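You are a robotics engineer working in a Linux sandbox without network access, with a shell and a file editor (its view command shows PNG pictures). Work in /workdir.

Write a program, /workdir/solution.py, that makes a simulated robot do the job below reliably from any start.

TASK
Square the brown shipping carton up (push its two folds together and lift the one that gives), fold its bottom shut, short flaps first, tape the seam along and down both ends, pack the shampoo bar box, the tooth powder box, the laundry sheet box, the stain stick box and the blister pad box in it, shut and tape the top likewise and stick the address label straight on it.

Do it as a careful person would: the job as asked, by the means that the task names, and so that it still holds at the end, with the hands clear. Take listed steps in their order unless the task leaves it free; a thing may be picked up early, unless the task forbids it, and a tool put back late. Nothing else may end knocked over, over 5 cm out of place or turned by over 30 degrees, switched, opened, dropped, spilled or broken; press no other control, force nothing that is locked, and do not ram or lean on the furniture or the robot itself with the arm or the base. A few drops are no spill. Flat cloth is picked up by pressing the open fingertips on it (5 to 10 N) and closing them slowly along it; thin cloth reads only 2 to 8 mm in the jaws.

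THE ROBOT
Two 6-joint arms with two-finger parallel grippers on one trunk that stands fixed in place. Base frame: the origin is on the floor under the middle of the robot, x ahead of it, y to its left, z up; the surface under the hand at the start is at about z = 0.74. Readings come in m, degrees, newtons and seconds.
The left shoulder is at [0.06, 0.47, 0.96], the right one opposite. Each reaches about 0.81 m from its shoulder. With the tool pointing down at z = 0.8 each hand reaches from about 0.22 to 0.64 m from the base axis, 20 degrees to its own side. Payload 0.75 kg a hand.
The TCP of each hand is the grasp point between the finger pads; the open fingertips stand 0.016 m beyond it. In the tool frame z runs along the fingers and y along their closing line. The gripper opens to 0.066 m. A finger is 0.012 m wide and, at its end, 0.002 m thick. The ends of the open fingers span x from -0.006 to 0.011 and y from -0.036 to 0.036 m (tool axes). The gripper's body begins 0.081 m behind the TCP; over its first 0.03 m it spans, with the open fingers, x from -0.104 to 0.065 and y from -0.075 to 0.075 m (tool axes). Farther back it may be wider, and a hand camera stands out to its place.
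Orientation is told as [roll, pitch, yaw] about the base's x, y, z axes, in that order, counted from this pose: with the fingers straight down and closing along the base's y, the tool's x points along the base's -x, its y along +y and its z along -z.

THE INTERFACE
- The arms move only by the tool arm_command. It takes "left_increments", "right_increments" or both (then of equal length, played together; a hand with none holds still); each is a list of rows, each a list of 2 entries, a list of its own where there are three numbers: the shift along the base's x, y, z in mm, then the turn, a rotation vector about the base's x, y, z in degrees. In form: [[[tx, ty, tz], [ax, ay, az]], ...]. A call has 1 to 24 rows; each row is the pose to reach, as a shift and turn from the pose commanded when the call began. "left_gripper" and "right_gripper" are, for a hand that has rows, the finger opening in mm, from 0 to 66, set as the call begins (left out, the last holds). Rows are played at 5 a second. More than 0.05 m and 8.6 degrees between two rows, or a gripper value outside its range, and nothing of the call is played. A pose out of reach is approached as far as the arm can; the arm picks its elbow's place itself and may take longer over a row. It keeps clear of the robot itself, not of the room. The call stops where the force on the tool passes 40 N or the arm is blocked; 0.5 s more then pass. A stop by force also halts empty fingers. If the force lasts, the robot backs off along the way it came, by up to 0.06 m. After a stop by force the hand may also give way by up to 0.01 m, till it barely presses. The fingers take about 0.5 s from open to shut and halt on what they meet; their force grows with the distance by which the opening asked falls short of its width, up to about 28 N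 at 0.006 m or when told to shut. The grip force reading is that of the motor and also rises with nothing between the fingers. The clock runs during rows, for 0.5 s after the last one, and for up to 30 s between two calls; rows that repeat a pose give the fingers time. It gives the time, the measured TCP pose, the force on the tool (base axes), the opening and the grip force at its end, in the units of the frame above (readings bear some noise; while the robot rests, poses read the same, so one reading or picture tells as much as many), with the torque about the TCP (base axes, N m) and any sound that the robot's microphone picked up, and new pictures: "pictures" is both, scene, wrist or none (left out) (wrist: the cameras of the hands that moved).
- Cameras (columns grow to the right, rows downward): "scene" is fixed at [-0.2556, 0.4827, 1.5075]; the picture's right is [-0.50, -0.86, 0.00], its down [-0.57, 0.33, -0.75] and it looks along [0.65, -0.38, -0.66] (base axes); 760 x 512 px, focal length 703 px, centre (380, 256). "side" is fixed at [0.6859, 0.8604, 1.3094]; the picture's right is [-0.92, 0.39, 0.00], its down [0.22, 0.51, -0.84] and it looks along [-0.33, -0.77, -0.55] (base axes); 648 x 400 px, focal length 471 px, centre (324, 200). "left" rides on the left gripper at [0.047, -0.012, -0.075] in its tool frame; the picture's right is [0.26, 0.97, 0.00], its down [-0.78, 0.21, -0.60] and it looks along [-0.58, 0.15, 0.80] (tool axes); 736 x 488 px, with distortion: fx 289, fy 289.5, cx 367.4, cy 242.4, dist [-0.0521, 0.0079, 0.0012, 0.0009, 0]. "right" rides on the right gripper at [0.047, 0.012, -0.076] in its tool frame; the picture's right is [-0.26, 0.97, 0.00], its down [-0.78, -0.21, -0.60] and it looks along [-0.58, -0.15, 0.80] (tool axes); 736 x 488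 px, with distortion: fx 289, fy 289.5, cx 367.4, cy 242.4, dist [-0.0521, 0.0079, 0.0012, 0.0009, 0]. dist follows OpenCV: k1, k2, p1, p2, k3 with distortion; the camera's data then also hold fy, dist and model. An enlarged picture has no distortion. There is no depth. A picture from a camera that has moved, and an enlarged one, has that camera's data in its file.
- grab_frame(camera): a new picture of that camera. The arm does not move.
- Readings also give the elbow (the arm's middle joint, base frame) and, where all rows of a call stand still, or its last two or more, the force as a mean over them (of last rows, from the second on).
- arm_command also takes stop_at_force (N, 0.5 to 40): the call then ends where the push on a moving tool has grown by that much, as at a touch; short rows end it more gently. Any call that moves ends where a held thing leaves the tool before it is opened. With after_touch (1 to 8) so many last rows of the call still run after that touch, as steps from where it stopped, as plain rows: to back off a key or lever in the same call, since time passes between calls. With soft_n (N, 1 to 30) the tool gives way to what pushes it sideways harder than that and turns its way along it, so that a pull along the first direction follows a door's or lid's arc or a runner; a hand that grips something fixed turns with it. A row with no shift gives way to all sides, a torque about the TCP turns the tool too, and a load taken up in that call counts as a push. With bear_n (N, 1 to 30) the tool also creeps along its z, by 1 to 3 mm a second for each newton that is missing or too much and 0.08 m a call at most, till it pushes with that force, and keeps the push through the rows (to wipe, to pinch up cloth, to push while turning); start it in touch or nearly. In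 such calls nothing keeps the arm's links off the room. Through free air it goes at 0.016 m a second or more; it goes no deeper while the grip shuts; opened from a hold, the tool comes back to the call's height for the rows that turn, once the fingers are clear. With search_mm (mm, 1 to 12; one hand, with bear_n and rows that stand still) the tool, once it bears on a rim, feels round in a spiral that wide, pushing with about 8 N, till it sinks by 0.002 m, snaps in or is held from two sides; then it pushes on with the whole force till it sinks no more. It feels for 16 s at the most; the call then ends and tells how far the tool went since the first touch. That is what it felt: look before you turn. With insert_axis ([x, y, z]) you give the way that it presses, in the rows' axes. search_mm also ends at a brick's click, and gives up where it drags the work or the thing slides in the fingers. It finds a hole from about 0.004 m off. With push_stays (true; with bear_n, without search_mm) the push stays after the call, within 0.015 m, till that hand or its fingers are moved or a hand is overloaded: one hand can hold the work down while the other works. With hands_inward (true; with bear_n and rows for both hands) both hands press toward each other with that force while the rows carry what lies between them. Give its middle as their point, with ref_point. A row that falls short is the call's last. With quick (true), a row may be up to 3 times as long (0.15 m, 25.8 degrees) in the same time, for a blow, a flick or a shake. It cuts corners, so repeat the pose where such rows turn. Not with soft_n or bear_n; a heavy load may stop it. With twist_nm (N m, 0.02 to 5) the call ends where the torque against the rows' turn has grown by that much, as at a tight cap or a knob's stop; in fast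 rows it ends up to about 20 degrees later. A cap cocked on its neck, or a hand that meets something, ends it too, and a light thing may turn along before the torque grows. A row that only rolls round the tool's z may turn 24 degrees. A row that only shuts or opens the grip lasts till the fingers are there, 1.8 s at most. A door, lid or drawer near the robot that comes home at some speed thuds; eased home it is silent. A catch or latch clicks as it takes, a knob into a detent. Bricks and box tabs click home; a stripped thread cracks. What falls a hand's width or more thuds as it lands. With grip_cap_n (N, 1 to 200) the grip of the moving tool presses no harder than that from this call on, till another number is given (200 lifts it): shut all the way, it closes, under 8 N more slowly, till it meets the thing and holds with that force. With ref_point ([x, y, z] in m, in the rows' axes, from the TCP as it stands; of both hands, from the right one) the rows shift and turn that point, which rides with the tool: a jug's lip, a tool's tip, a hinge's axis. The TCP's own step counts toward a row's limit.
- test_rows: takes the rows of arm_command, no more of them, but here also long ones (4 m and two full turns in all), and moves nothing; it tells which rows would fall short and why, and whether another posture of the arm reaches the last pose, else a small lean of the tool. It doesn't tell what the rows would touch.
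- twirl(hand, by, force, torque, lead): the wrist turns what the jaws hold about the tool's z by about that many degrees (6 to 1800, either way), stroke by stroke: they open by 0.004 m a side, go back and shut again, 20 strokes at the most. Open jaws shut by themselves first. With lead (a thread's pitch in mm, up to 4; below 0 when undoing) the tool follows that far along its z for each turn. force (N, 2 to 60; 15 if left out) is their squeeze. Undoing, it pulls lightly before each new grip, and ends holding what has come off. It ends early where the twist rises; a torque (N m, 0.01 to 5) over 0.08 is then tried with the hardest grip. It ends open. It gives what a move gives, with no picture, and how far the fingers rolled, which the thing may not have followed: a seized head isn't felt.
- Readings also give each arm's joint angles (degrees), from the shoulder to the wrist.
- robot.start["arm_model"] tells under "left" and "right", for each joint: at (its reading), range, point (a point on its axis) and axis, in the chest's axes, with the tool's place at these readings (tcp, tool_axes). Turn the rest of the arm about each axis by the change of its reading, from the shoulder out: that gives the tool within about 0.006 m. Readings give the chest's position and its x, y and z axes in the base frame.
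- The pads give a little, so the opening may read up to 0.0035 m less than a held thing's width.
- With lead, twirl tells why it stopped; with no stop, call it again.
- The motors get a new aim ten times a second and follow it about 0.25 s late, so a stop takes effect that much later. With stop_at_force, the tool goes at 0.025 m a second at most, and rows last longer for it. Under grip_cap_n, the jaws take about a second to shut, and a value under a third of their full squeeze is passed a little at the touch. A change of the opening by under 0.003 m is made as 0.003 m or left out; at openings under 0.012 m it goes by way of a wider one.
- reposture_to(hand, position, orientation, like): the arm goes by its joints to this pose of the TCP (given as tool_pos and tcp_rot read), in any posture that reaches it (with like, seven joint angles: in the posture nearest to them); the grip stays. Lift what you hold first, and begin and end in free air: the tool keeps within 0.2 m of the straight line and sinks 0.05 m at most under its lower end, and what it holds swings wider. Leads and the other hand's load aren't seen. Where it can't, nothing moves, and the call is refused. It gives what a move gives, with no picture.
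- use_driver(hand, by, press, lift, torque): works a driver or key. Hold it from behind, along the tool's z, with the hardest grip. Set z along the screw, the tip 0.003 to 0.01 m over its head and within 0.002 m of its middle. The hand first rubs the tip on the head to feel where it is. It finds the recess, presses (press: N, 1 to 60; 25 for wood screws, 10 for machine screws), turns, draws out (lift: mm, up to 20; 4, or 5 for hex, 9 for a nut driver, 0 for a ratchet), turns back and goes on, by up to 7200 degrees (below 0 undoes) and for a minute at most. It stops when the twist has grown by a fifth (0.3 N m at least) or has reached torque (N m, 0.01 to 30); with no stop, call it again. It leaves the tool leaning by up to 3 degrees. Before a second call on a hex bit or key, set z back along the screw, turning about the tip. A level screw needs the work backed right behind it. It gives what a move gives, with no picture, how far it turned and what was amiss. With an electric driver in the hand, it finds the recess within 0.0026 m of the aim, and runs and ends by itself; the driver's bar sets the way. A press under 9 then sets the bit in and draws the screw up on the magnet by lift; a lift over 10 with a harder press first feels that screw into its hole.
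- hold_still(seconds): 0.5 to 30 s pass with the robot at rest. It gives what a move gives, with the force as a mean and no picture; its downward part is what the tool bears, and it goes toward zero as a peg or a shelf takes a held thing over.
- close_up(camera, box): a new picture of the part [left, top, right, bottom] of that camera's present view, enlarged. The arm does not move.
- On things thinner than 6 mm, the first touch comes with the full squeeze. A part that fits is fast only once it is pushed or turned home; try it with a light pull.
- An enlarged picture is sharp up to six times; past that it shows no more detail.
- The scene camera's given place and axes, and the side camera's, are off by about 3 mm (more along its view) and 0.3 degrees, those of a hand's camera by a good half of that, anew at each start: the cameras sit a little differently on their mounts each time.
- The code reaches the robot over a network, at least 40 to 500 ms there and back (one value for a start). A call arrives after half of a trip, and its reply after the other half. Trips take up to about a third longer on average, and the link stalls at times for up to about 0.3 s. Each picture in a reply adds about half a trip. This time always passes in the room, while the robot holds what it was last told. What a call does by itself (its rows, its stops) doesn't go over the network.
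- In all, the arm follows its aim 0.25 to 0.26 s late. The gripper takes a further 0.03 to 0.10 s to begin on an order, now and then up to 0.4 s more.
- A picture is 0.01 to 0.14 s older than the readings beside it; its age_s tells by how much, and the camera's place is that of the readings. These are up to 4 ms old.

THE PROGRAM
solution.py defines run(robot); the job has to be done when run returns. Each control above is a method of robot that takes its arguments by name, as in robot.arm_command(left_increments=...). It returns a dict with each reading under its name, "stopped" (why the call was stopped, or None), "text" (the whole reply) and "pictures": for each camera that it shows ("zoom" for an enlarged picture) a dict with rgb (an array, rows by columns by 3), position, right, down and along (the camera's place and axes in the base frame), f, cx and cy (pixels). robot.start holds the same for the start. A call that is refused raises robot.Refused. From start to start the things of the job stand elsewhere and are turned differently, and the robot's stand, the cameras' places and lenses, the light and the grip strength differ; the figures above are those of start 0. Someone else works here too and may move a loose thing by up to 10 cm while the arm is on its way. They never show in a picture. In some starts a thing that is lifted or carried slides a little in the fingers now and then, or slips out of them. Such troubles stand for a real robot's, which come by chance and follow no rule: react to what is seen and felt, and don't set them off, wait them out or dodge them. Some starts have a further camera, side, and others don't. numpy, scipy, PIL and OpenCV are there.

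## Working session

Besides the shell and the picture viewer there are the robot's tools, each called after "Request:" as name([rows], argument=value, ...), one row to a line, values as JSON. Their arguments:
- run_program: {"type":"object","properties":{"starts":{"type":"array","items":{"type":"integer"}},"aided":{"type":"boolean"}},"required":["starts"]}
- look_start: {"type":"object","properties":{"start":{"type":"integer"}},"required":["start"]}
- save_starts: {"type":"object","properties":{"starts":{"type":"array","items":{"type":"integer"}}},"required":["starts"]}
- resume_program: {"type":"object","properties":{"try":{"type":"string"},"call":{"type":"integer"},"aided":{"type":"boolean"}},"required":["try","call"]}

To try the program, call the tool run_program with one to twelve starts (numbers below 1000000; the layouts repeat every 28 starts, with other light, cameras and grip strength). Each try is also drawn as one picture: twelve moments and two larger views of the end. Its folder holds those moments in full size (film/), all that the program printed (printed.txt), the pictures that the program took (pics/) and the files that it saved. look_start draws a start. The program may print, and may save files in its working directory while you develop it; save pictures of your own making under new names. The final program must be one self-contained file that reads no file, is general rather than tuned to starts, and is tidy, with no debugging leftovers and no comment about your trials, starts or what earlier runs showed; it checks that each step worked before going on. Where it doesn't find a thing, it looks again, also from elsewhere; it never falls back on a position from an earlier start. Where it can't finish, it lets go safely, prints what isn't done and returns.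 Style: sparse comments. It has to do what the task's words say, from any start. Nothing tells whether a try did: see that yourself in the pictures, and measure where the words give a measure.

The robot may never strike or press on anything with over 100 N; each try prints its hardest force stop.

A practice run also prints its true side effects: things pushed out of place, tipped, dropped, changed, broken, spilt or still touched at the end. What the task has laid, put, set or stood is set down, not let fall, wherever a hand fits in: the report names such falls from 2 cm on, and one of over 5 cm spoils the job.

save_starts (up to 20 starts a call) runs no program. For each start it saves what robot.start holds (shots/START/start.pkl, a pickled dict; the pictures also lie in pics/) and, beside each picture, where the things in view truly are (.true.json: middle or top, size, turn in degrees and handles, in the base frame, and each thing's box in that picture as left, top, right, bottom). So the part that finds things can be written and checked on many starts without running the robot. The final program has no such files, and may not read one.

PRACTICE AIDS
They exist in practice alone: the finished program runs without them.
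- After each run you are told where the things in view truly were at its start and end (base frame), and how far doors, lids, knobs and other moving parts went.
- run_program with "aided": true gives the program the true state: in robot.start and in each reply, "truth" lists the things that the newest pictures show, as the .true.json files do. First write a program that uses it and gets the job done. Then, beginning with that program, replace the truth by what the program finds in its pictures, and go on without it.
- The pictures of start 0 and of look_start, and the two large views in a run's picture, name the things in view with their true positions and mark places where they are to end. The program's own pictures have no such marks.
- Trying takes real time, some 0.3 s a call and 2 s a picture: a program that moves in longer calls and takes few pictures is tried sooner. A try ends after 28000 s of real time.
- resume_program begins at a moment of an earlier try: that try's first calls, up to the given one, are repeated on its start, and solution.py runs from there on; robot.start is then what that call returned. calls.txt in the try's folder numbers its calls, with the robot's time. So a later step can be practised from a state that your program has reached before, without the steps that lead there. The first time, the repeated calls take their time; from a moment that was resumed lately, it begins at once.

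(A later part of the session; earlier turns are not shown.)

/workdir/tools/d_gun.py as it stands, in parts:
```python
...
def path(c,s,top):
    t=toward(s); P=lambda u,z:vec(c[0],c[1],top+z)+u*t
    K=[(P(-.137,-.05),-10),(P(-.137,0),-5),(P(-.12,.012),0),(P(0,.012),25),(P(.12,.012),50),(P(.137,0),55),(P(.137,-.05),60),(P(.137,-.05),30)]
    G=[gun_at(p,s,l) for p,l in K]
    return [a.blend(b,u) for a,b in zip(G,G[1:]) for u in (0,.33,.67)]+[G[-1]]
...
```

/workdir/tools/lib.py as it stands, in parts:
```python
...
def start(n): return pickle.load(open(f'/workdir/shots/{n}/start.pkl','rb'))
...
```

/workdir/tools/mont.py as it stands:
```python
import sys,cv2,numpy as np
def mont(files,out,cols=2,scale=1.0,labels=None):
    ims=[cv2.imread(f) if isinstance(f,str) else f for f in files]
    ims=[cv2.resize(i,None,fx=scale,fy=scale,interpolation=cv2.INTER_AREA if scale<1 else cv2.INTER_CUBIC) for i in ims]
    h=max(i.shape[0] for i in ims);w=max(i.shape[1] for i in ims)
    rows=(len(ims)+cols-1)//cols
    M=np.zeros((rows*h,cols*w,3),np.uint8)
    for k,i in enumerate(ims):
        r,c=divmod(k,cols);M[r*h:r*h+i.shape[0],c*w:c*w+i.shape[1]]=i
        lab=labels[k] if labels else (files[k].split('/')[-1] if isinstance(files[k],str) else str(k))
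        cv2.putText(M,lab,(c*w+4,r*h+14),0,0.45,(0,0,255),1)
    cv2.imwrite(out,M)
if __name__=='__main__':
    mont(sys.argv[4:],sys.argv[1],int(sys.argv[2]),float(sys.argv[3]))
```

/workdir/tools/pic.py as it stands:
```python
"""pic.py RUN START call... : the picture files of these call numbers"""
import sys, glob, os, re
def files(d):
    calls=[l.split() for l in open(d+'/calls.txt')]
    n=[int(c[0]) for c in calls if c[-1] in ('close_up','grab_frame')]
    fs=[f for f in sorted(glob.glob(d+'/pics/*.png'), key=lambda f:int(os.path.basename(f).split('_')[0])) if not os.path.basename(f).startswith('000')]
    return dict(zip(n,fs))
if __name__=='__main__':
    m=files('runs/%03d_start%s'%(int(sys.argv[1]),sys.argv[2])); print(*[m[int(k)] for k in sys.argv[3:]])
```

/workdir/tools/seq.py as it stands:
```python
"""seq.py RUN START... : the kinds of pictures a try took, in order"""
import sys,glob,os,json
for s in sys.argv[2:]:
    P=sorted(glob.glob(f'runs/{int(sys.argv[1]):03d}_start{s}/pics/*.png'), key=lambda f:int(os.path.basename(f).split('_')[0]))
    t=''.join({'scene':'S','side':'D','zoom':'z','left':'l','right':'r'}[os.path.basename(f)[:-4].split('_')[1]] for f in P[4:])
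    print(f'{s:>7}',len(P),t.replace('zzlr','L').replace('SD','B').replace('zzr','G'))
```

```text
truly, at the start (base frame, m): brown shipping carton middle [0.384, 0.008, 0.742], turned -64.0 degrees; shampoo bar box middle [0.347, 0.304, 0.757], turned -47.0 degrees; brown shipping carton inside top [0.344, -0.012, 0.828], turned -64.0 degrees; tooth powder box middle [0.346, 0.441, 0.758], turned 129.0 degrees; laundry sheet box middle [0.486, 0.437, 0.755], turned -145.0 degrees; stain stick box middle [0.478, 0.266, 0.756], turned 171.0 degrees; blister pad box middle [0.622, 0.264, 0.753], turned -43.0 degrees; address label middle [0.552, -0.493, 0.815], turned -86.0 degrees; brown shipping carton left bottom flap middle [0.288, 0.0, 0.749], turned to 0.0 degrees (shut 90.0, open 0.0); brown shipping carton front bottom flap middle [0.3, -0.033, 0.742], turned to 0.0 degrees (shut 90.0, open 0.0); brown shipping carton back bottom flap middle [0.374, -0.186, 0.752], turned to 0.0 degrees (shut 90.0, open 0.0); brown shipping carton left wall middle [0.368, 0.039, 0.749], turned to 2.0 degrees (shut 90.0, open 0.0); brown shipping carton back wall middle [0.458, -0.145, 0.752], turned to 178.0 degrees (shut 90.0, open 0.0); brown shipping carton left top flap middle [0.449, 0.079, 0.749], turned to 0.0 degrees (shut 90.0, open 0.0); brown shipping carton front top flap middle [0.468, 0.049, 0.742], turned to 0.0 degrees (shut 90.0, open 0.0); brown shipping carton back top flap middle [0.543, -0.104, 0.752], turned to 0.0 degrees (shut 90.0, open 0.0)
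truly, at the end (base frame, m): brown shipping carton middle [0.462, 0.019, 0.792], turned -93.0 degrees; laundry sheet box middle [0.368, 0.022, 0.795], turned -71.0 degrees; address label middle [0.335, 0.029, 0.845], turned -3.0 degrees; brown shipping carton right top flap middle [0.371, -0.055, 0.839], turned to 89.9 degrees (shut 90.0, open 0.0); brown shipping carton right wall middle [0.369, -0.098, 0.792], turned to 90.0 degrees (shut 90.0, open 0.0); brown shipping carton left top flap middle [0.379, 0.102, 0.839], turned to 89.9 degrees (shut 90.0, open 0.0); brown shipping carton left wall middle [0.381, 0.145, 0.792], turned to 90.0 degrees (shut 90.0, open 0.0); brown shipping carton back top flap middle [0.331, 0.026, 0.843], turned to 90.2 degrees (shut 90.0, open 0.0); red tape gun middle [0.52, -0.311, 0.769], turned 8.0 degrees; brown shipping carton front top flap middle [0.419, 0.021, 0.843], turned to 90.2 degrees (shut 90.0, open 0.0); brown shipping carton left bottom flap middle [0.379, 0.102, 0.745], turned to 89.7 degrees (shut 90.0, open 0.0); brown shipping carton back wall middle [0.288, 0.028, 0.792], turned to 90.0 degrees (shut 90.0, open 0.0); brown shipping carton back bottom flap middle [0.331, 0.026, 0.742], turned to 90.0 degrees (shut 90.0, open 0.0); brown shipping carton front bottom flap middle [0.419, 0.021, 0.742], turned to 90.0 degrees (shut 90.0, open 0.0); label feeder middle [0.578, -0.491, 0.777], turned -86.0 degrees
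truly, parts that move: brown shipping carton left bottom flap turns from 90 (shut) to 0 (open) degrees: 0 at the start, 0 to 109 on the way, 89.7 at the end; brown shipping carton front bottom flap turns from 90 (shut) to 0 (open) degrees: 0 at the start, -1.5 to 90.3 on the way, 90 at the end; brown shipping carton back bottom flap turns from 90 (shut) to 0 (open) degrees: 0 at the start, -9.2 to 90.3 on the way, 90 at the end; brown shipping carton left wall turns from 90 (shut) to 0 (open) degrees: 2 at the start, 2 to 135 on the way, 90 at the end; brown shipping carton back wall turns from 90 (shut) to 0 (open) degrees: 178 at the start, 45 to 178 on the way, 90 at the end; brown shipping carton left top flap turns from 90 (shut) to 0 (open) degrees: 0 at the start, 0 to 106.3 on the way, 89.9 at the end; brown shipping carton front top flap turns from 90 (shut) to 0 (open) degrees: 0 at the start, -1.1 to 90.3 on the way, 90.2 at the end; brown shipping carton back top flap turns from 90 (shut) to 0 (open) degrees: 0 at the start, -1.4 to 90.3 on the way, 90.2 at the end

start 88159: the program ran to its end; ended at 1189 s after 718 calls; force stops 0; side effects: none; picture: runs/090_start88159/film.png
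truly, at the start (base frame, m): brown shipping carton middle [0.436, 0.22, 0.742], turned -89.0 degrees; shampoo bar box middle [0.632, 0.488, 0.757], turned -11.0 degrees; brown shipping carton inside top [0.391, 0.219, 0.828], turned -89.0 degrees; tooth powder box middle [0.495, 0.569, 0.758], turned 104.0 degrees; laundry sheet box middle [0.375, 0.467, 0.755], turned 158.0 degrees; stain stick box middle [0.647, 0.148, 0.756], turned 90.0 degrees; blister pad box middle [0.704, 0.355, 0.753], turned 129.0 degrees; address label middle [0.683, -0.309, 0.815], turned -81.0 degrees; brown shipping carton back bottom flap middle [0.345, 0.049, 0.752], turned to 0.0 degrees (shut 90.0, open 0.0); brown shipping carton back wall middle [0.439, 0.05, 0.752], turned to 178.0 degrees (shut 90.0, open 0.0); brown shipping carton left bottom flap middle [0.346, 0.254, 0.749], turned to 0.0 degrees (shut 90.0, open 0.0); brown shipping carton front bottom flap middle [0.342, 0.218, 0.742], turned to 0.0 degrees (shut 90.0, open 0.0); brown shipping carton left wall middle [0.435, 0.255, 0.749], turned to 2.0 degrees (shut 90.0, open 0.0); brown shipping carton back top flap middle [0.533, 0.052, 0.752], turned to 0.0 degrees (shut 90.0, open 0.0); red tape gun middle [0.465, -0.184, 0.769], turned 7.0 degrees; brown shipping carton left top flap middle [0.525, 0.257, 0.749], turned to 0.0 degrees (shut 90.0, open 0.0)
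truly, at the end (base frame, m): brown shipping carton middle [0.476, 0.05, 0.792], turned -92.0 degrees; laundry sheet box middle [0.385, 0.057, 0.795], turned -69.0 degrees; address label middle [0.349, 0.06, 0.845], turned -2.0 degrees; brown shipping carton right top flap middle [0.388, -0.023, 0.839], turned to 89.9 degrees (shut 90.0, open 0.0); brown shipping carton right wall middle [0.385, -0.066, 0.792], turned to 92.0 degrees (shut 90.0, open 0.0); brown shipping carton left top flap middle [0.39, 0.134, 0.839], turned to 89.9 degrees (shut 90.0, open 0.0); brown shipping carton left wall middle [0.393, 0.177, 0.792], turned to 92.0 degrees (shut 90.0, open 0.0); red tape gun middle [0.457, -0.186, 0.769], turned 7.0 degrees; brown shipping carton back top flap middle [0.346, 0.06, 0.843], turned to 90.2 degrees (shut 90.0, open 0.0); brown shipping carton front top flap middle [0.433, 0.051, 0.843], turned to 90.2 degrees (shut 90.0, open 0.0); brown shipping carton back wall middle [0.302, 0.062, 0.792], turned to 88.0 degrees (shut 90.0, open 0.0); brown shipping carton back bottom flap middle [0.346, 0.06, 0.742], turned to 90.0 degrees (shut 90.0, open 0.0); brown shipping carton front bottom flap middle [0.433, 0.051, 0.742], turned to 90.0 degrees (shut 90.0, open 0.0)
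truly, parts that move: brown shipping carton back bottom flap turns from 90 (shut) to 0 (open) degrees: 0 at the start, -8.7 to 90.3 on the way, 90 at the end; brown shipping carton back wall turns from 90 (shut) to 0 (open) degrees: 178 at the start, 45 to 178 on the way, 88 at the end; brown shipping carton left bottom flap turns from 90 (shut) to 0 (open) degrees: 0 at the start, 0 to 109.5 on the way, 89.7 at the end; brown shipping carton front bottom flap turns from 90 (shut) to 0 (open) degrees: 0 at the start, -1.9 to 90.3 on the way, 90 at the end; brown shipping carton left wall turns from 90 (shut) to 0 (open) degrees: 2 at the start, 2 to 135 on the way, 92 at the end; brown shipping carton back top flap turns from 90 (shut) to 0 (open) degrees: 0 at the start, -0.9 to 90.3 on the way, 90.2 at the end; brown shipping carton left top flap turns from 90 (shut) to 0 (open) degrees: 0 at the start, 0 to 105.8 on the way, 89.9 at the end; brown shipping carton front top flap turns from 90 (shut) to 0 (open) degrees: 0 at the start, -1.5 to 90.3 on the way, 90.2 at the end

start 465569: the program ran to its end; ended at 1265 s after 777 calls; force stops 0; side effects: none; picture: runs/090_start465569/film.png
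truly, at the start (base frame, m): brown shipping carton middle [0.395, -0.134, 0.742], turned -59.0 degrees; shampoo bar box middle [0.316, 0.052, 0.757], turned 86.0 degrees; brown shipping carton inside top [0.357, -0.157, 0.828], turned -59.0 degrees; tooth powder box middle [0.428, 0.084, 0.758], turned 149.0 degrees; laundry sheet box middle [0.46, 0.381, 0.755], turned 138.0 degrees; stain stick box middle [0.525, 0.169, 0.756], turned -19.0 degrees; blister pad box middle [0.658, -0.157, 0.753], turned -106.0 degrees; address label middle [0.679, -0.551, 0.815], turned -89.0 degrees; brown shipping carton back bottom flap middle [0.403, -0.328, 0.752], turned to 0.0 degrees (shut 90.0, open 0.0); brown shipping carton back wall middle [0.483, -0.279, 0.752], turned to 178.0 degrees (shut 90.0, open 0.0); red tape gun middle [0.46, -0.541, 0.769], turned 12.0 degrees; brown shipping carton back top flap middle [0.563, -0.23, 0.752], turned to 0.0 degrees (shut 90.0, open 0.0); brown shipping carton right top flap middle [0.578, -0.262, 0.745], turned to -0.0 degrees (shut 90.0, open 0.0); brown shipping carton front bottom flap middle [0.315, -0.183, 0.742], turned to 0.0 degrees (shut 90.0, open 0.0); brown shipping carton left bottom flap middle [0.3, -0.151, 0.749], turned to 0.0 degrees (shut 90.0, open 0.0); brown shipping carton left wall middle [0.376, -0.104, 0.749], turned to 2.0 degrees (shut 90.0, open 0.0)
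truly, at the end (base frame, m): brown shipping carton middle [0.468, 0.025, 0.792], turned -86.0 degrees; laundry sheet box middle [0.372, 0.023, 0.795], turned 116.0 degrees; address label middle [0.34, 0.02, 0.845], turned 4.0 degrees; brown shipping carton left top flap middle [0.374, 0.1, 0.839], turned to 90.0 degrees (shut 90.0, open 0.0); brown shipping carton left wall middle [0.373, 0.144, 0.792], turned to 92.0 degrees (shut 90.0, open 0.0); brown shipping carton right top flap middle [0.388, -0.056, 0.839], turned to 90.0 degrees (shut 90.0, open 0.0); brown shipping carton right wall middle [0.389, -0.1, 0.792], turned to 92.0 degrees (shut 90.0, open 0.0); brown shipping carton back top flap middle [0.337, 0.022, 0.843], turned to 90.2 degrees (shut 90.0, open 0.0); brown shipping carton front top flap middle [0.425, 0.022, 0.843], turned to 90.2 degrees (shut 90.0, open 0.0); brown shipping carton back wall middle [0.294, 0.019, 0.792], turned to 88.0 degrees (shut 90.0, open 0.0); brown shipping carton back bottom flap middle [0.337, 0.022, 0.742], turned to 90.0 degrees (shut 90.0, open 0.0); red tape gun middle [0.446, -0.541, 0.769], turned 11.0 degrees
truly, parts that move: brown shipping carton back bottom flap turns from 90 (shut) to 0 (open) degrees: 0 at the start, -8.9 to 90.3 on the way, 90 at the end; brown shipping carton back wall turns from 90 (shut) to 0 (open) degrees: 178 at the start, 45 to 178 on the way, 88 at the end; brown shipping carton back top flap turns from 90 (shut) to 0 (open) degrees: 0 at the start, -1.1 to 90.3 on the way, 90.2 at the end; brown shipping carton right top flap turns from 90 (shut) to 0 (open) degrees: -0 at the start, -0 to 104.8 on the way, 90 at the end; brown shipping carton front bottom flap turns from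 90 (shut) to 0 (open) degrees: 0 at the start, -1.5 to 90.3 on the way, 90 at the end; brown shipping carton left bottom flap turns from 90 (shut) to 0 (open) degrees: 0 at the start, 0 to 110.6 on the way, 89.7 at the end; brown shipping carton left wall turns from 90 (shut) to 0 (open) degrees: 2 at the start, 2 to 135 on the way, 92 at the end; brown shipping carton left top flap turns from 90 (shut) to 0 (open) degrees: 0 at the start, 0 to 105.9 on the way, 90 at the end

start 63921: the program ran to its end; ended at 1158 s after 749 calls; force stops 0; side effects: none; picture: runs/090_start63921/film.png
truly, at the start (base frame, m): brown shipping carton middle [0.453, 0.155, 0.742], turned -90.0 degrees; shampoo bar box middle [0.405, 0.389, 0.757], turned 78.0 degrees; brown shipping carton inside top [0.408, 0.155, 0.828], turned -90.0 degrees; tooth powder box middle [0.633, 0.398, 0.758], turned 109.0 degrees; laundry sheet box middle [0.67, 0.177, 0.755], turned 175.0 degrees; stain stick box middle [0.621, 0.054, 0.756], turned 87.0 degrees; blister pad box middle [0.679, 0.301, 0.753], turned -1.0 degrees; address label middle [0.563, -0.38, 0.815], turned -90.0 degrees; brown shipping carton left bottom flap middle [0.363, 0.19, 0.749], turned to 0.0 degrees (shut 90.0, open 0.0); brown shipping carton left wall middle [0.453, 0.19, 0.749], turned to 2.0 degrees (shut 90.0, open 0.0); brown shipping carton front bottom flap middle [0.359, 0.155, 0.742], turned to 0.0 degrees (shut 90.0, open 0.0); brown shipping carton left top flap middle [0.543, 0.19, 0.749], turned to 0.0 degrees (shut 90.0, open 0.0); brown shipping carton front top flap middle [0.547, 0.155, 0.742], turned to 0.0 degrees (shut 90.0, open 0.0); label feeder middle [0.589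, -0.38, 0.777], turned -90.0 degrees; brown shipping carton back bottom flap middle [0.359, -0.015, 0.752], turned to 0.0 degrees (shut 90.0, open 0.0); brown shipping carton back wall middle [0.453, -0.015, 0.752], turned to 178.0 degrees (shut 90.0, open 0.0)
truly, at the end (base frame, m): brown shipping carton middle [0.457, 0.026, 0.792], turned -88.0 degrees; laundry sheet box middle [0.346, 0.058, 0.796], turned -66.0 degrees; address label middle [0.33, 0.025, 0.845], turned 2.0 degrees; brown shipping carton right top flap middle [0.373, -0.056, 0.839], turned to 89.9 degrees (shut 90.0, open 0.0); brown shipping carton right wall middle [0.374, -0.099, 0.792], turned to 90.0 degrees (shut 90.0, open 0.0); brown shipping carton left top flap middle [0.368, 0.102, 0.839], turned to 89.9 degrees (shut 90.0, open 0.0); brown shipping carton left wall middle [0.366, 0.145, 0.792], turned to 90.0 degrees (shut 90.0, open 0.0); red tape gun middle [0.467, -0.242, 0.769], turned 10.0 degrees; brown shipping carton back top flap middle [0.327, 0.022, 0.843], turned to 90.2 degrees (shut 90.0, open 0.0); brown shipping carton front top flap middle [0.414, 0.024, 0.843], turned to 90.2 degrees (shut 90.0, open 0.0); brown shipping carton left bottom flap middle [0.368, 0.102, 0.745], turned to 89.7 degrees (shut 90.0, open 0.0); brown shipping carton back wall middle [0.284, 0.02, 0.792], turned to 90.0 degrees (shut 90.0, open 0.0); brown shipping carton back bottom flap middle [0.327, 0.022, 0.742], turned to 90.0 degrees (shut 90.0, open 0.0); label feeder middle [0.589, -0.38, 0.777], turned -90.0 degrees; brown shipping carton front bottom flap middle [0.414, 0.024, 0.742], turned to 90.0 degrees (shut 90.0, open 0.0)
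truly, parts that move: brown shipping carton left bottom flap turns from 90 (shut) to 0 (open) degrees: 0 at the start, 0 to 106 on the way, 89.7 at the end; brown shipping carton left wall turns from 90 (shut) to 0 (open) degrees: 2 at the start, 2 to 91.1 on the way, 90 at the end; brown shipping carton front bottom flap turns from 90 (shut) to 0 (open) degrees: 0 at the start, -1.5 to 90.3 on the way, 90 at the end; brown shipping carton left top flap turns from 90 (shut) to 0 (open) degrees: 0 at the start, 0 to 107.9 on the way, 89.9 at the end; brown shipping carton front top flap turns from 90 (shut) to 0 (open) degrees: 0 at the start, 0 to 90.3 on the way, 90.2 at the end; brown shipping carton back bottom flap turns from 90 (shut) to 0 (open) degrees: 0 at the start, -9.5 to 90.3 on the way, 90 at the end; brown shipping carton back wall turns from 90 (shut) to 0 (open) degrees: 178 at the start, 45 to 178 on the way, 90 at the end; brown shipping carton right bottom flap turns from 90 (shut) to 0 (open) degrees: -0 at the start, -0 to 110 on the way, 89.7 at the end
```

```bash
cd /workdir && S="942116 441375 495743 84792 967578 210888 941134 366571 385550 88159 465569 63921"; for s in $S; do echo -n "$s:$(wc -c < runs/090_start$s/printed.txt) "; done; echo; python tools/seq.py 90 $S; python - <<'E'
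import sys,glob,cv2,os,re
sys.path.insert(0,'tools')
from mont import mont
S=[942116,441375,495743,84792,967578,210888,941134,366571,385550,88159,465569,63921]
num=lambda f:int(os.path.basename(f).split('_')[0])
def pics(s): return sorted(glob.glob(f'runs/090_start{s}/pics/*.png'), key=num)[4:]
def fit(f,W=320,H=215,crop=None,g=0.8):
    im=cv2.imread(f)
    if crop: im=im[crop[1]:crop[3],crop[0]:crop[2]]
    im=(255*(im/255.)**g).astype('uint8')
    sc=min(W/im.shape[1],H/im.shape[0]);return cv2.resize(im,None,fx=sc,fy=sc,interpolation=cv2.INTER_AREA)
C=(190,10,570,310)
ims=[];L=[]
for s in S:
    P=pics(s)
    t=''.join({'scene':'S','side':'D','zoom':'z','left':'l','right':'r'}[os.path.basename(f)[:-4].split('_')[1]] for f in P)
    packs=list(re.finditer('SDlllzzlrl',t))
    first=[m for m in packs if m.start()>t.index('zzrrr')][0].start()
    k=[m for m in re.finditer('zzlrr',t) if m.start()<first][-1].start()
    last=packs[-1].end()-1
    row=[(P[k+2],C),(P[k+3],C),(P[last],(130,0,620,390)),(P[-2],C),(P[-1],C),(P[-3],None)]
    for f,c in row: ims.append(fit(f,320,252,c));L.append(f'{s} {os.path.basename(f)[:-4]}')
mont(ims[:36],'view/c0.png',6,1.0,L[:36]);mont(ims[36:],'view/c1.png',6,1.0,L[36:])
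mont([glob.glob(f'runs/090_start{s}/film/11_*')[0] for s in S],'view/end0.png',4,0.72,[str(s) for s in S])
E
```

```text
942116:0 441375:0 495743:0 84792:0 967578:0 210888:0 941134:0 366571:0 385550:0 88159:0 465569:0 63921:0 
 942116 232 BBlrlrlrlrBlrlrlrllBlllBlLLLLLLLLGrrrLrLLLrGrrrLrLLBlllLlBlllLBlllLlBlllLlBlllLlBlllLlLLLGrrrLrLLLrGrrrLrGLllLL
 441375 222 BBlrlrlrlrBlrlrlrllBlLLLLLLLLGrrrLrLLLrGrrrLrLLBlllLlBlllLlBlllLlBlllLlBlllLlLLLGrrrLrLLLLrGrrrLrGLllLL
 495743 241 BBlrlrlrlrBlrlrlrllBlllBlllBlllBlLLLLLLLLGrrrLrLLLrGrrrLrLLBlllLlBlllLlBlllLBlllLlBlllLlBlllLlLLLGrrrLrLLLrGrrrLrGLlLL
  84792 231 BBlrlrlrlrBlrlrlrllBlllBlllBlLLLLLLLLGrrrLrLLLrGrrrLrLLBlllLlBlllLlBlllLlBlllLlBlllLlLLLGrrrLrLLLLrGrrrLrGLlLL
 967578 216 BBlrlrlrlrBlrlrlrLLLLLLLLGrrrLrLLLrGrrrLrLLBlllLlBlllLlBlllLlBlllLlBlllLlLLLGrrrLrLLLLrGrrrLrGLlLL
 210888 241 BBlrlrlrlrBlrlrlrllBlllBlllBlLLLLLLLLGrrrLrLLLrGrrrLrLLBlllLlBlllLlBlllLlBlllLlBlllLBlllLlLLLGrrrLrLLLLrGrrrLrGLllLL
 941134 221 BBlrlrlrlrBlrlrlrllBlLLLLLLLLGrrrLrLLLrGrrrLrLLBlllLlBlllLlBlllLlBlllLlBlllLlLLLGrrrLrLLLLrGrrrLrGLlLL
 366571 237 BBlrlrlrlrBlrlrlrllBlLLLLLLLLGrrrLrLLLrGrrrLrLLBlllLlBlllLlBlllLlBlllLlBlllLlLLLGrrrLrLLLrGrLGGLrGrrrLrGLllLL
 385550 216 BBlrlrlrlrBlrlrlrLLLLLLLLGrrrLrLLLrGrrrLrLLBlllLlBlllLlBlllLlBlllLlBlllLlLLLGrrrLrLLLLrGrrrLrGLlLL
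  88159 229 BBlrlrlrlrBlrlrlrlrllBlllBlLLLLLLLLGrrrLrLLLrGrrrLrLLBlllLlBlllLlBlllLlBlllLlBlllLlLLLGrrrLrLLLLrGrrrLrGLllLL
 465569 246 BBlrlrlrlrBlrlrlrllBlllBlllBlllBlrrBlllBlLLLLLLLLGrrrLrLLLrGrrrLrLLBlllLlBlllLlBlllLlBlllLlBlllLlLLLGrrrLrLLLLrGrrrLrGLlLL
  63921 250 BBlrlrlrlrBlrlrlrlrBlrlrlrllBlllBlllBlLLLLLLLLGrrrLrLLLrGrrrLrLLBlllLBlllLlBlllLlBlllLlBlllLlBlllLlLLLGrrrLrLLLLrGrrrLrGLlLL
```

View /workdir/view/c0.png

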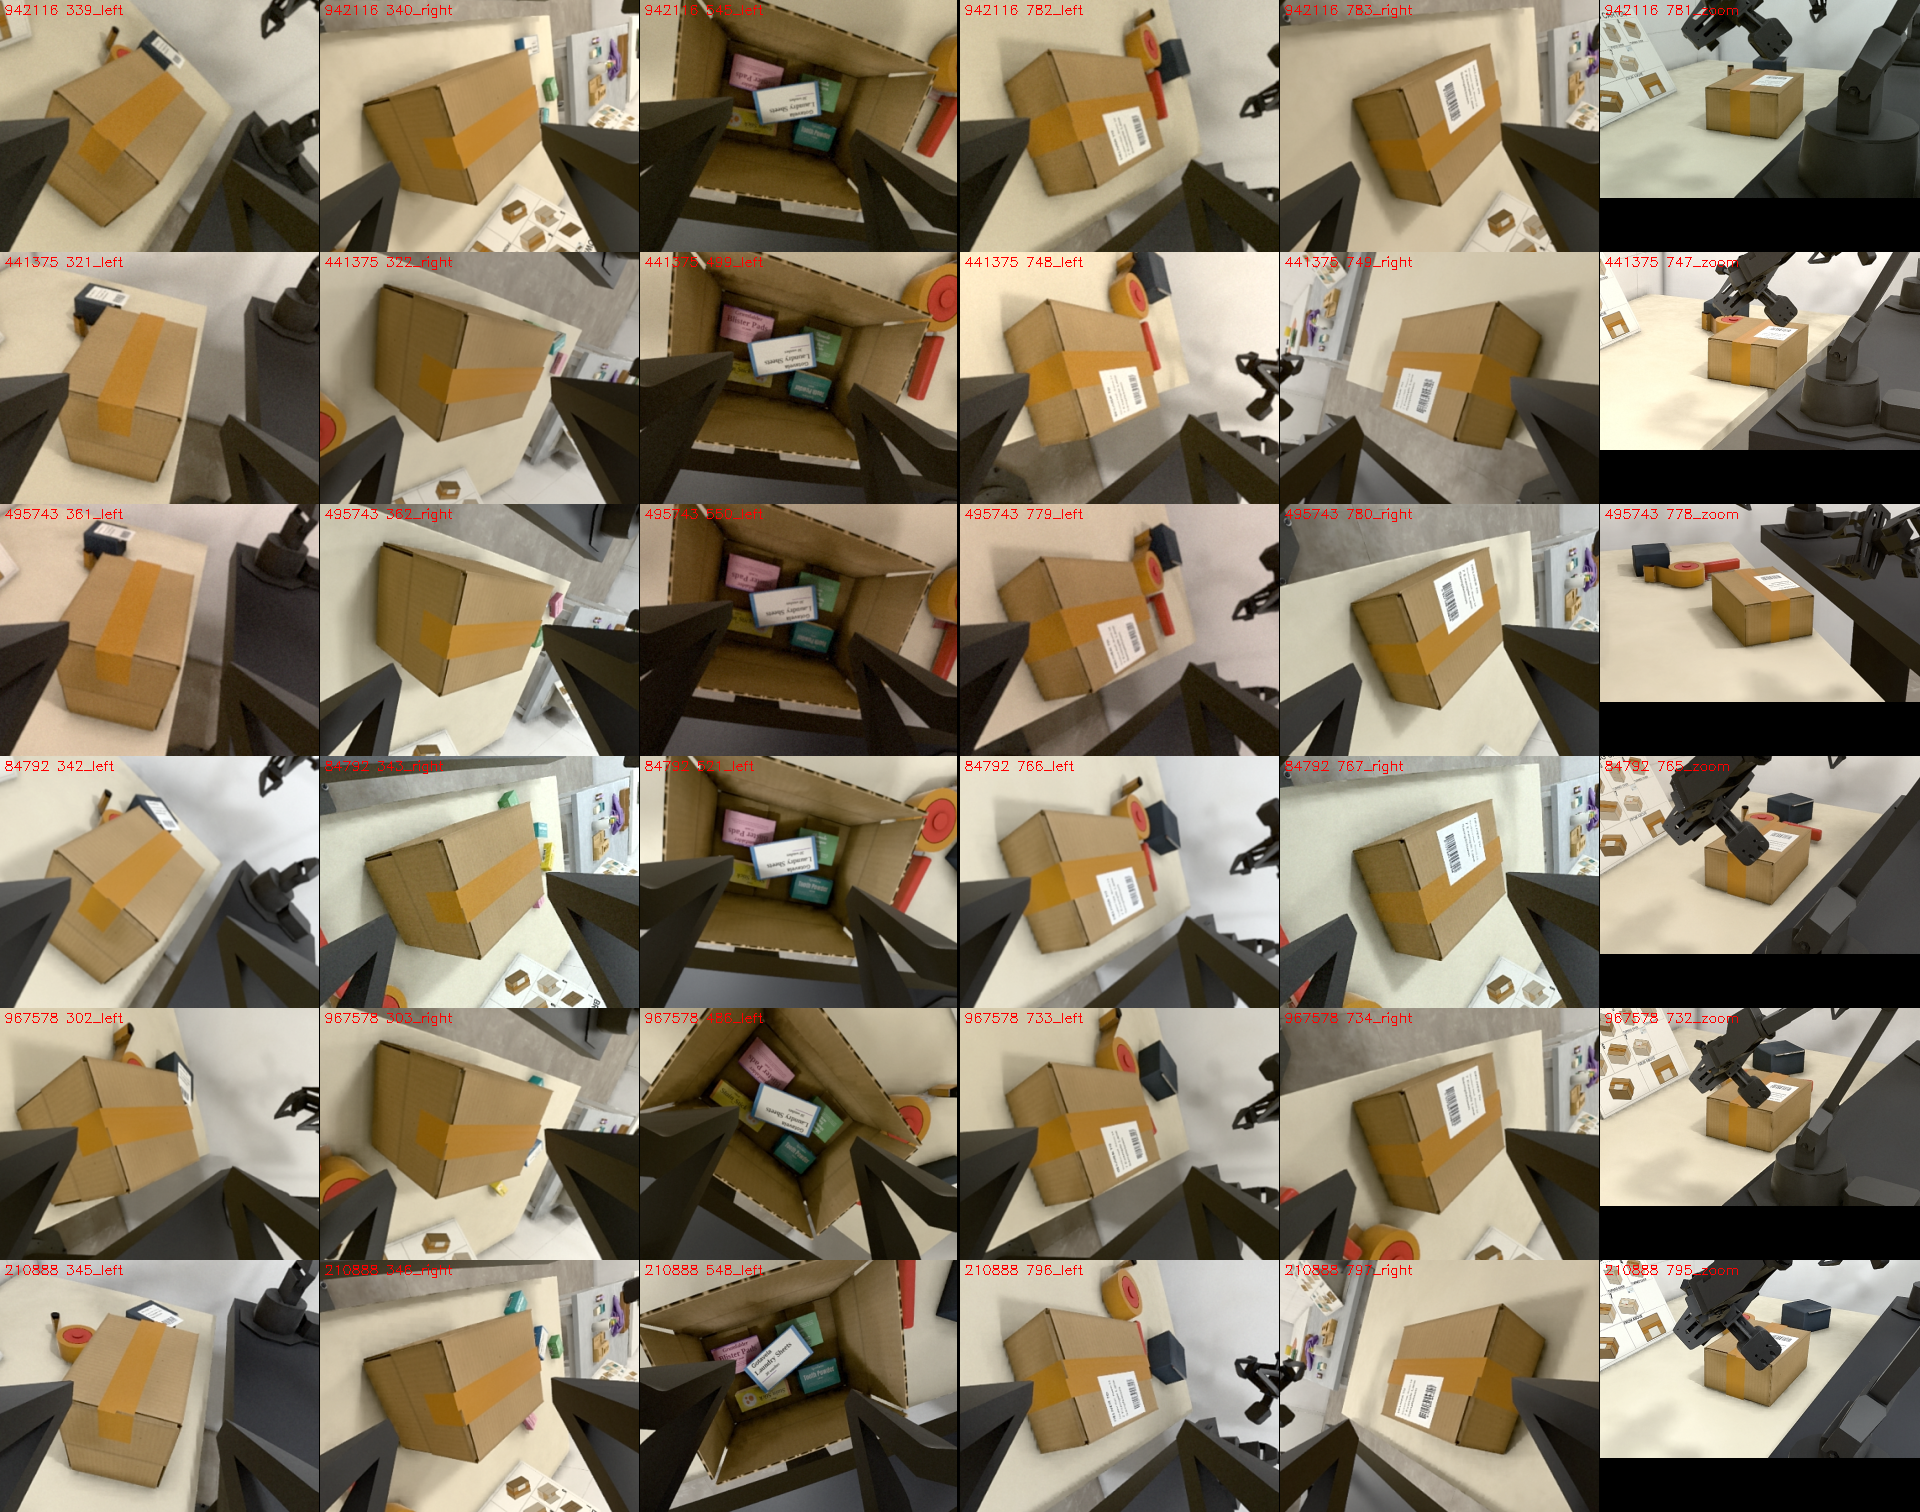

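View /workdir/view/c1.png

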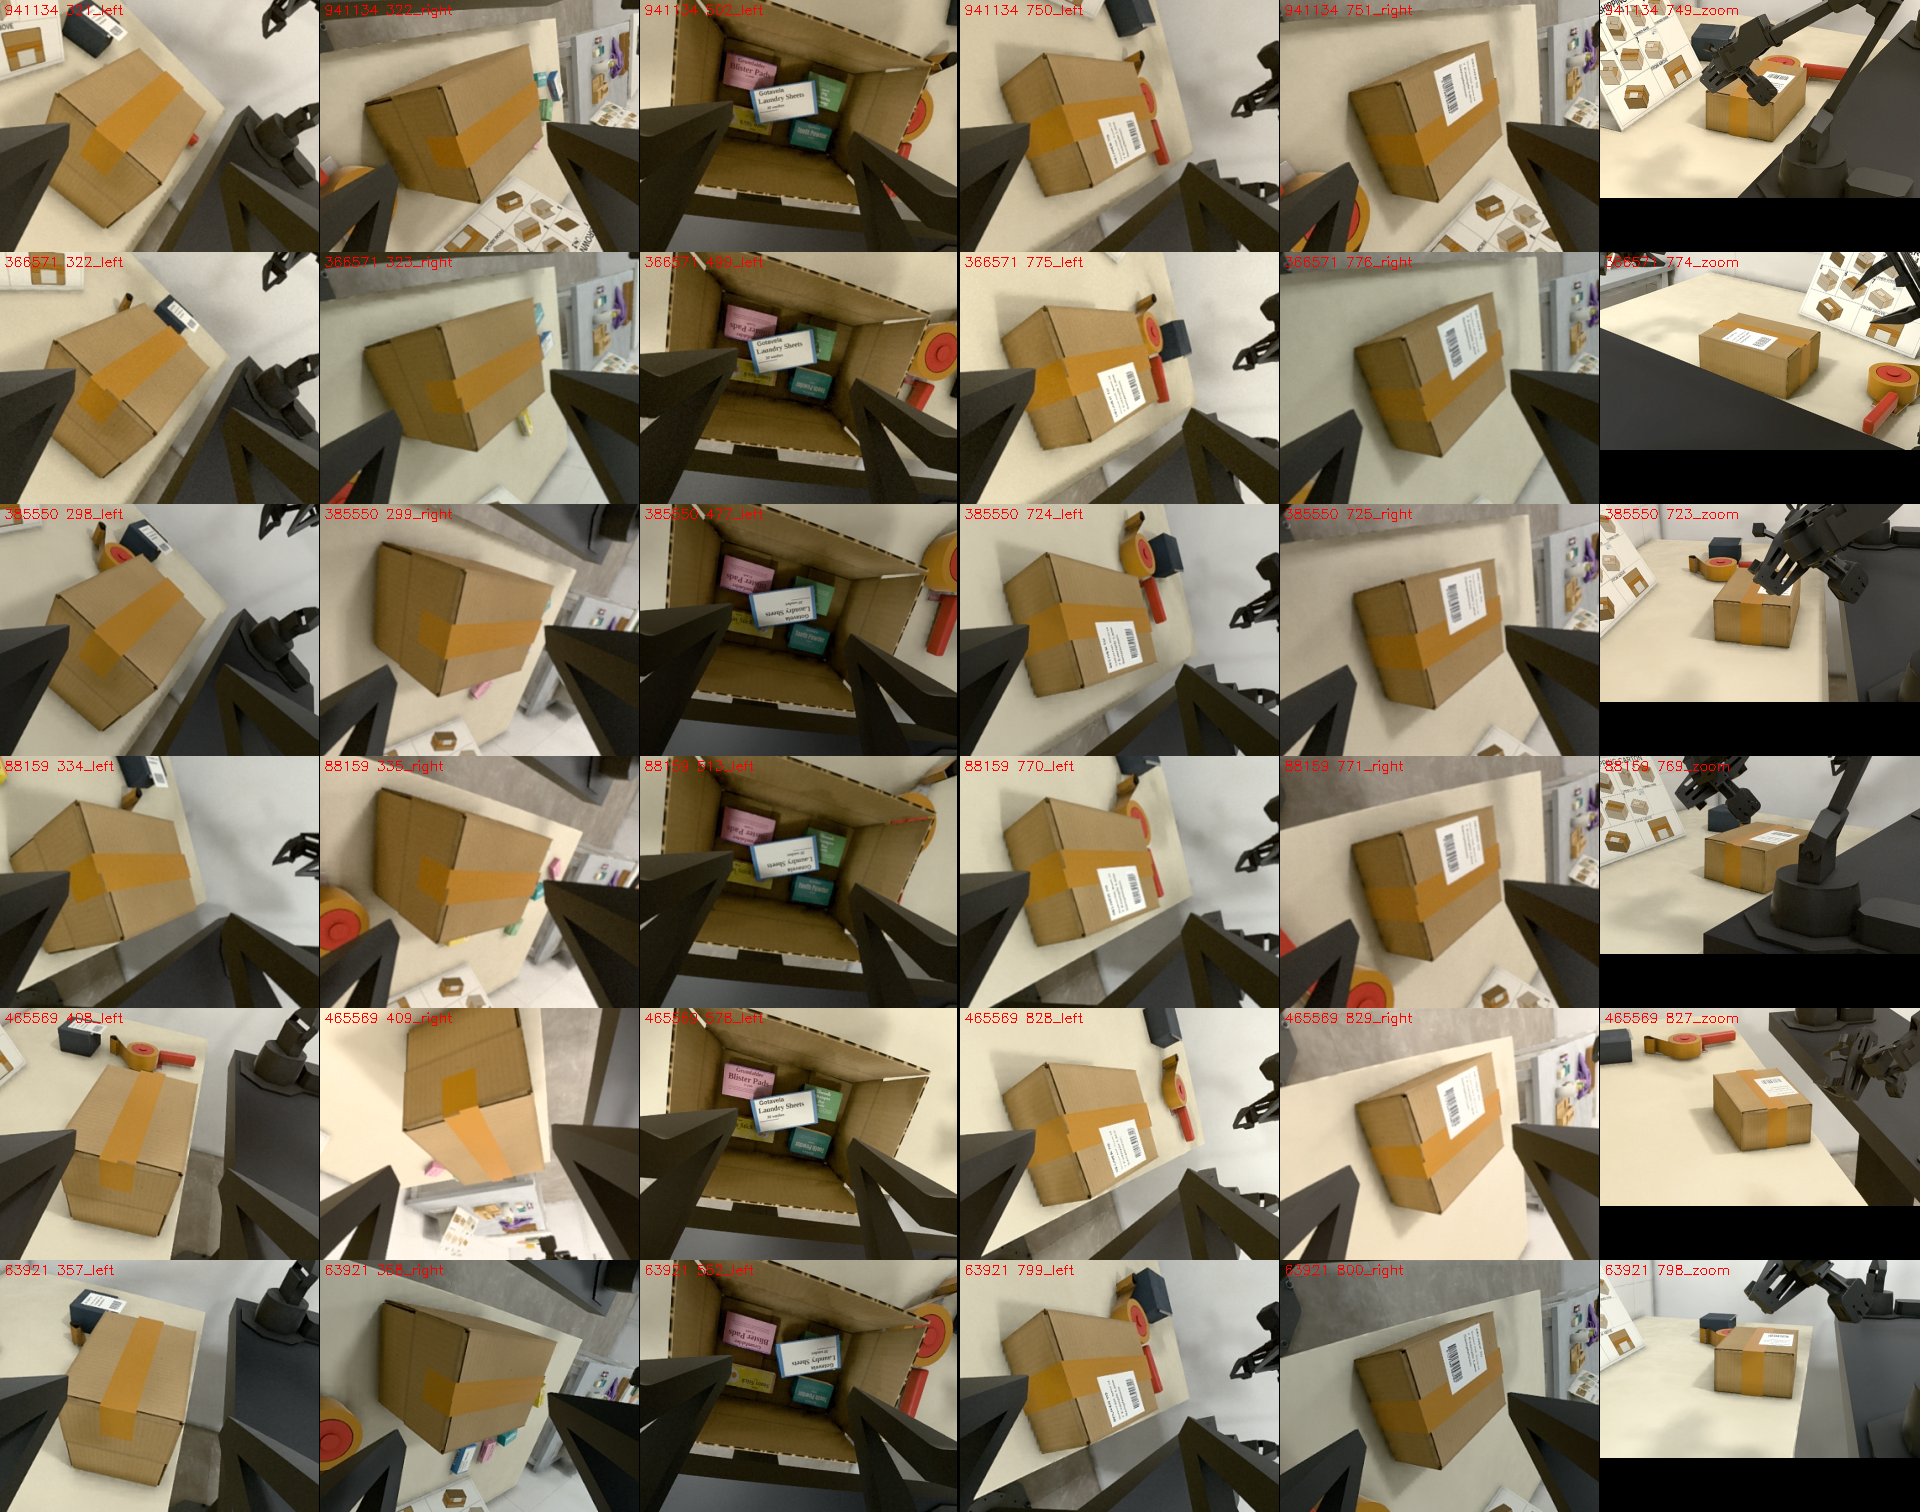

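View /workdir/view/end0.png

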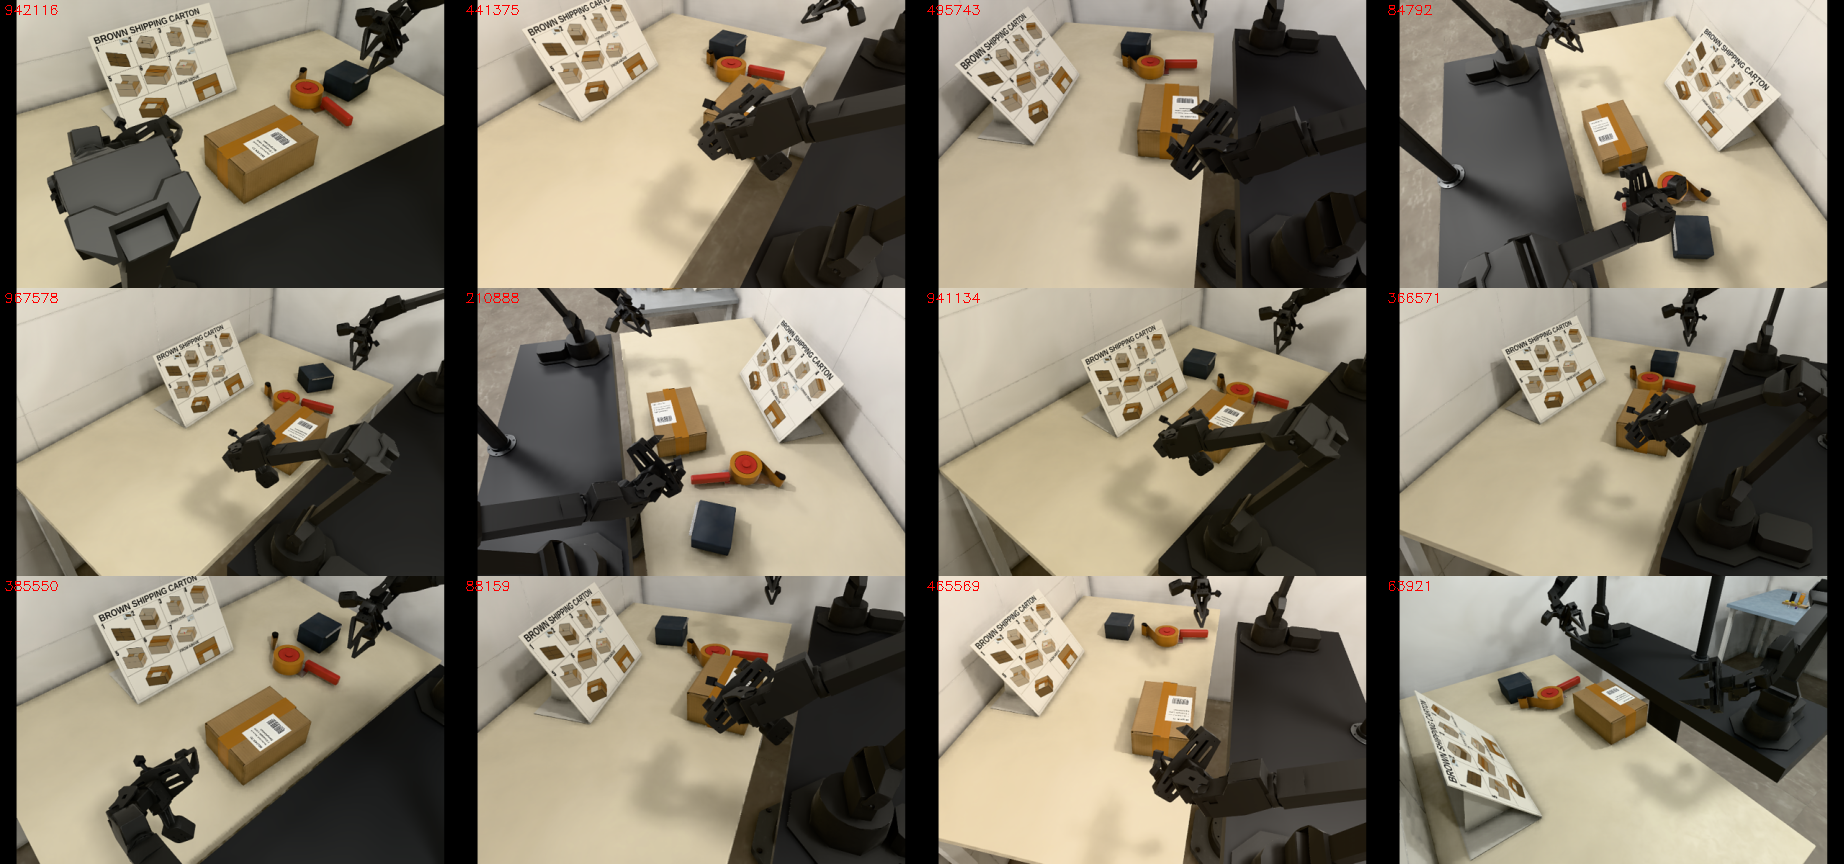

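```bash
cd /workdir && python - <<'E'
import sys,glob,cv2,os,re
sys.path.insert(0,'tools')
from mont import mont
from pic import files
num=lambda f:int(os.path.basename(f).split('_')[0])
def seq(s):
    P=sorted(glob.glob(f'runs/090_start{s}/pics/*.png'), key=num)[4:]
    return P,''.join({'scene':'S','side':'D','zoom':'z','left':'l','right':'r'}[os.path.basename(f)[:-4].split('_')[1]] for f in P)
def fit(f,W=310,H=208):
    im=cv2.imread(f);im=(255*(im/255.)**0.8).astype('uint8');sc=min(W/im.shape[1],H/im.shape[0]);return cv2.resize(im,None,fx=sc,fy=sc,interpolation=cv2.INTER_AREA)
def calls(s,a,b):
    d=f'runs/090_start{s}';m={f:c for c,f in files(d).items()};L=[l.split() for l in open(d+'/calls.txt')]
    T=[float(l[1]) for l in L]
    print(s,[round(T[k]-T[k-1],1) for k in range(m[a],m[b]-1)])
ims=[];L=[]
for s in (942116,495743,210888,63921):
    P,t=seq(s);k=t.index('SDlllzzlrSD')
    for j in (k,k+3,k+4,k+9,k+12,k+13): ims.append(fit(P[j]));L.append(f'{s} {os.path.basename(P[j])[:-4]}')
    calls(s,P[k+4],P[k+5])
P,t=seq(366571);k=t.index('zzrrzzlrzzrzzr')
for j in (k,k+2,k+3,k+4,k+5,k+7,k+8,k+9,k+10,k+11,k+12,k+13): ims.append(fit(P[j]));L.append(f'366571 {os.path.basename(P[j])[:-4]}')
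calls(366571,P[k+3],P[k+4]); k0=t.index('zzrrrr'); calls(366571,P[k0+3],P[k0+4])
P,t=seq(63921)
for m in list(re.finditer('SDlllzzlrl',t)): ims.append(fit(P[m.end()-1]));L.append(f'63921 {os.path.basename(P[m.end()-1])[:-4]}')
mont(ims,'view/p1.png',6,1.0,L)
E
```

```text
942116 [2.1, 3.3, 1.5, 3.0, 1.5, 1.5, 2.9, 3.1]
495743 [1.6, 1.6, 3.3, 3.3]
210888 [1.3, 1.4, 3.0, 3.5]
63921 [1.3, 1.5, 3.4, 4.2]
366571 [2.3, 1.8, 2.5, 1.4, 1.5, 2.8, 3.2]
366571 [2.2, 1.8, 4.5, 1.8, 2.8, 1.2]
```

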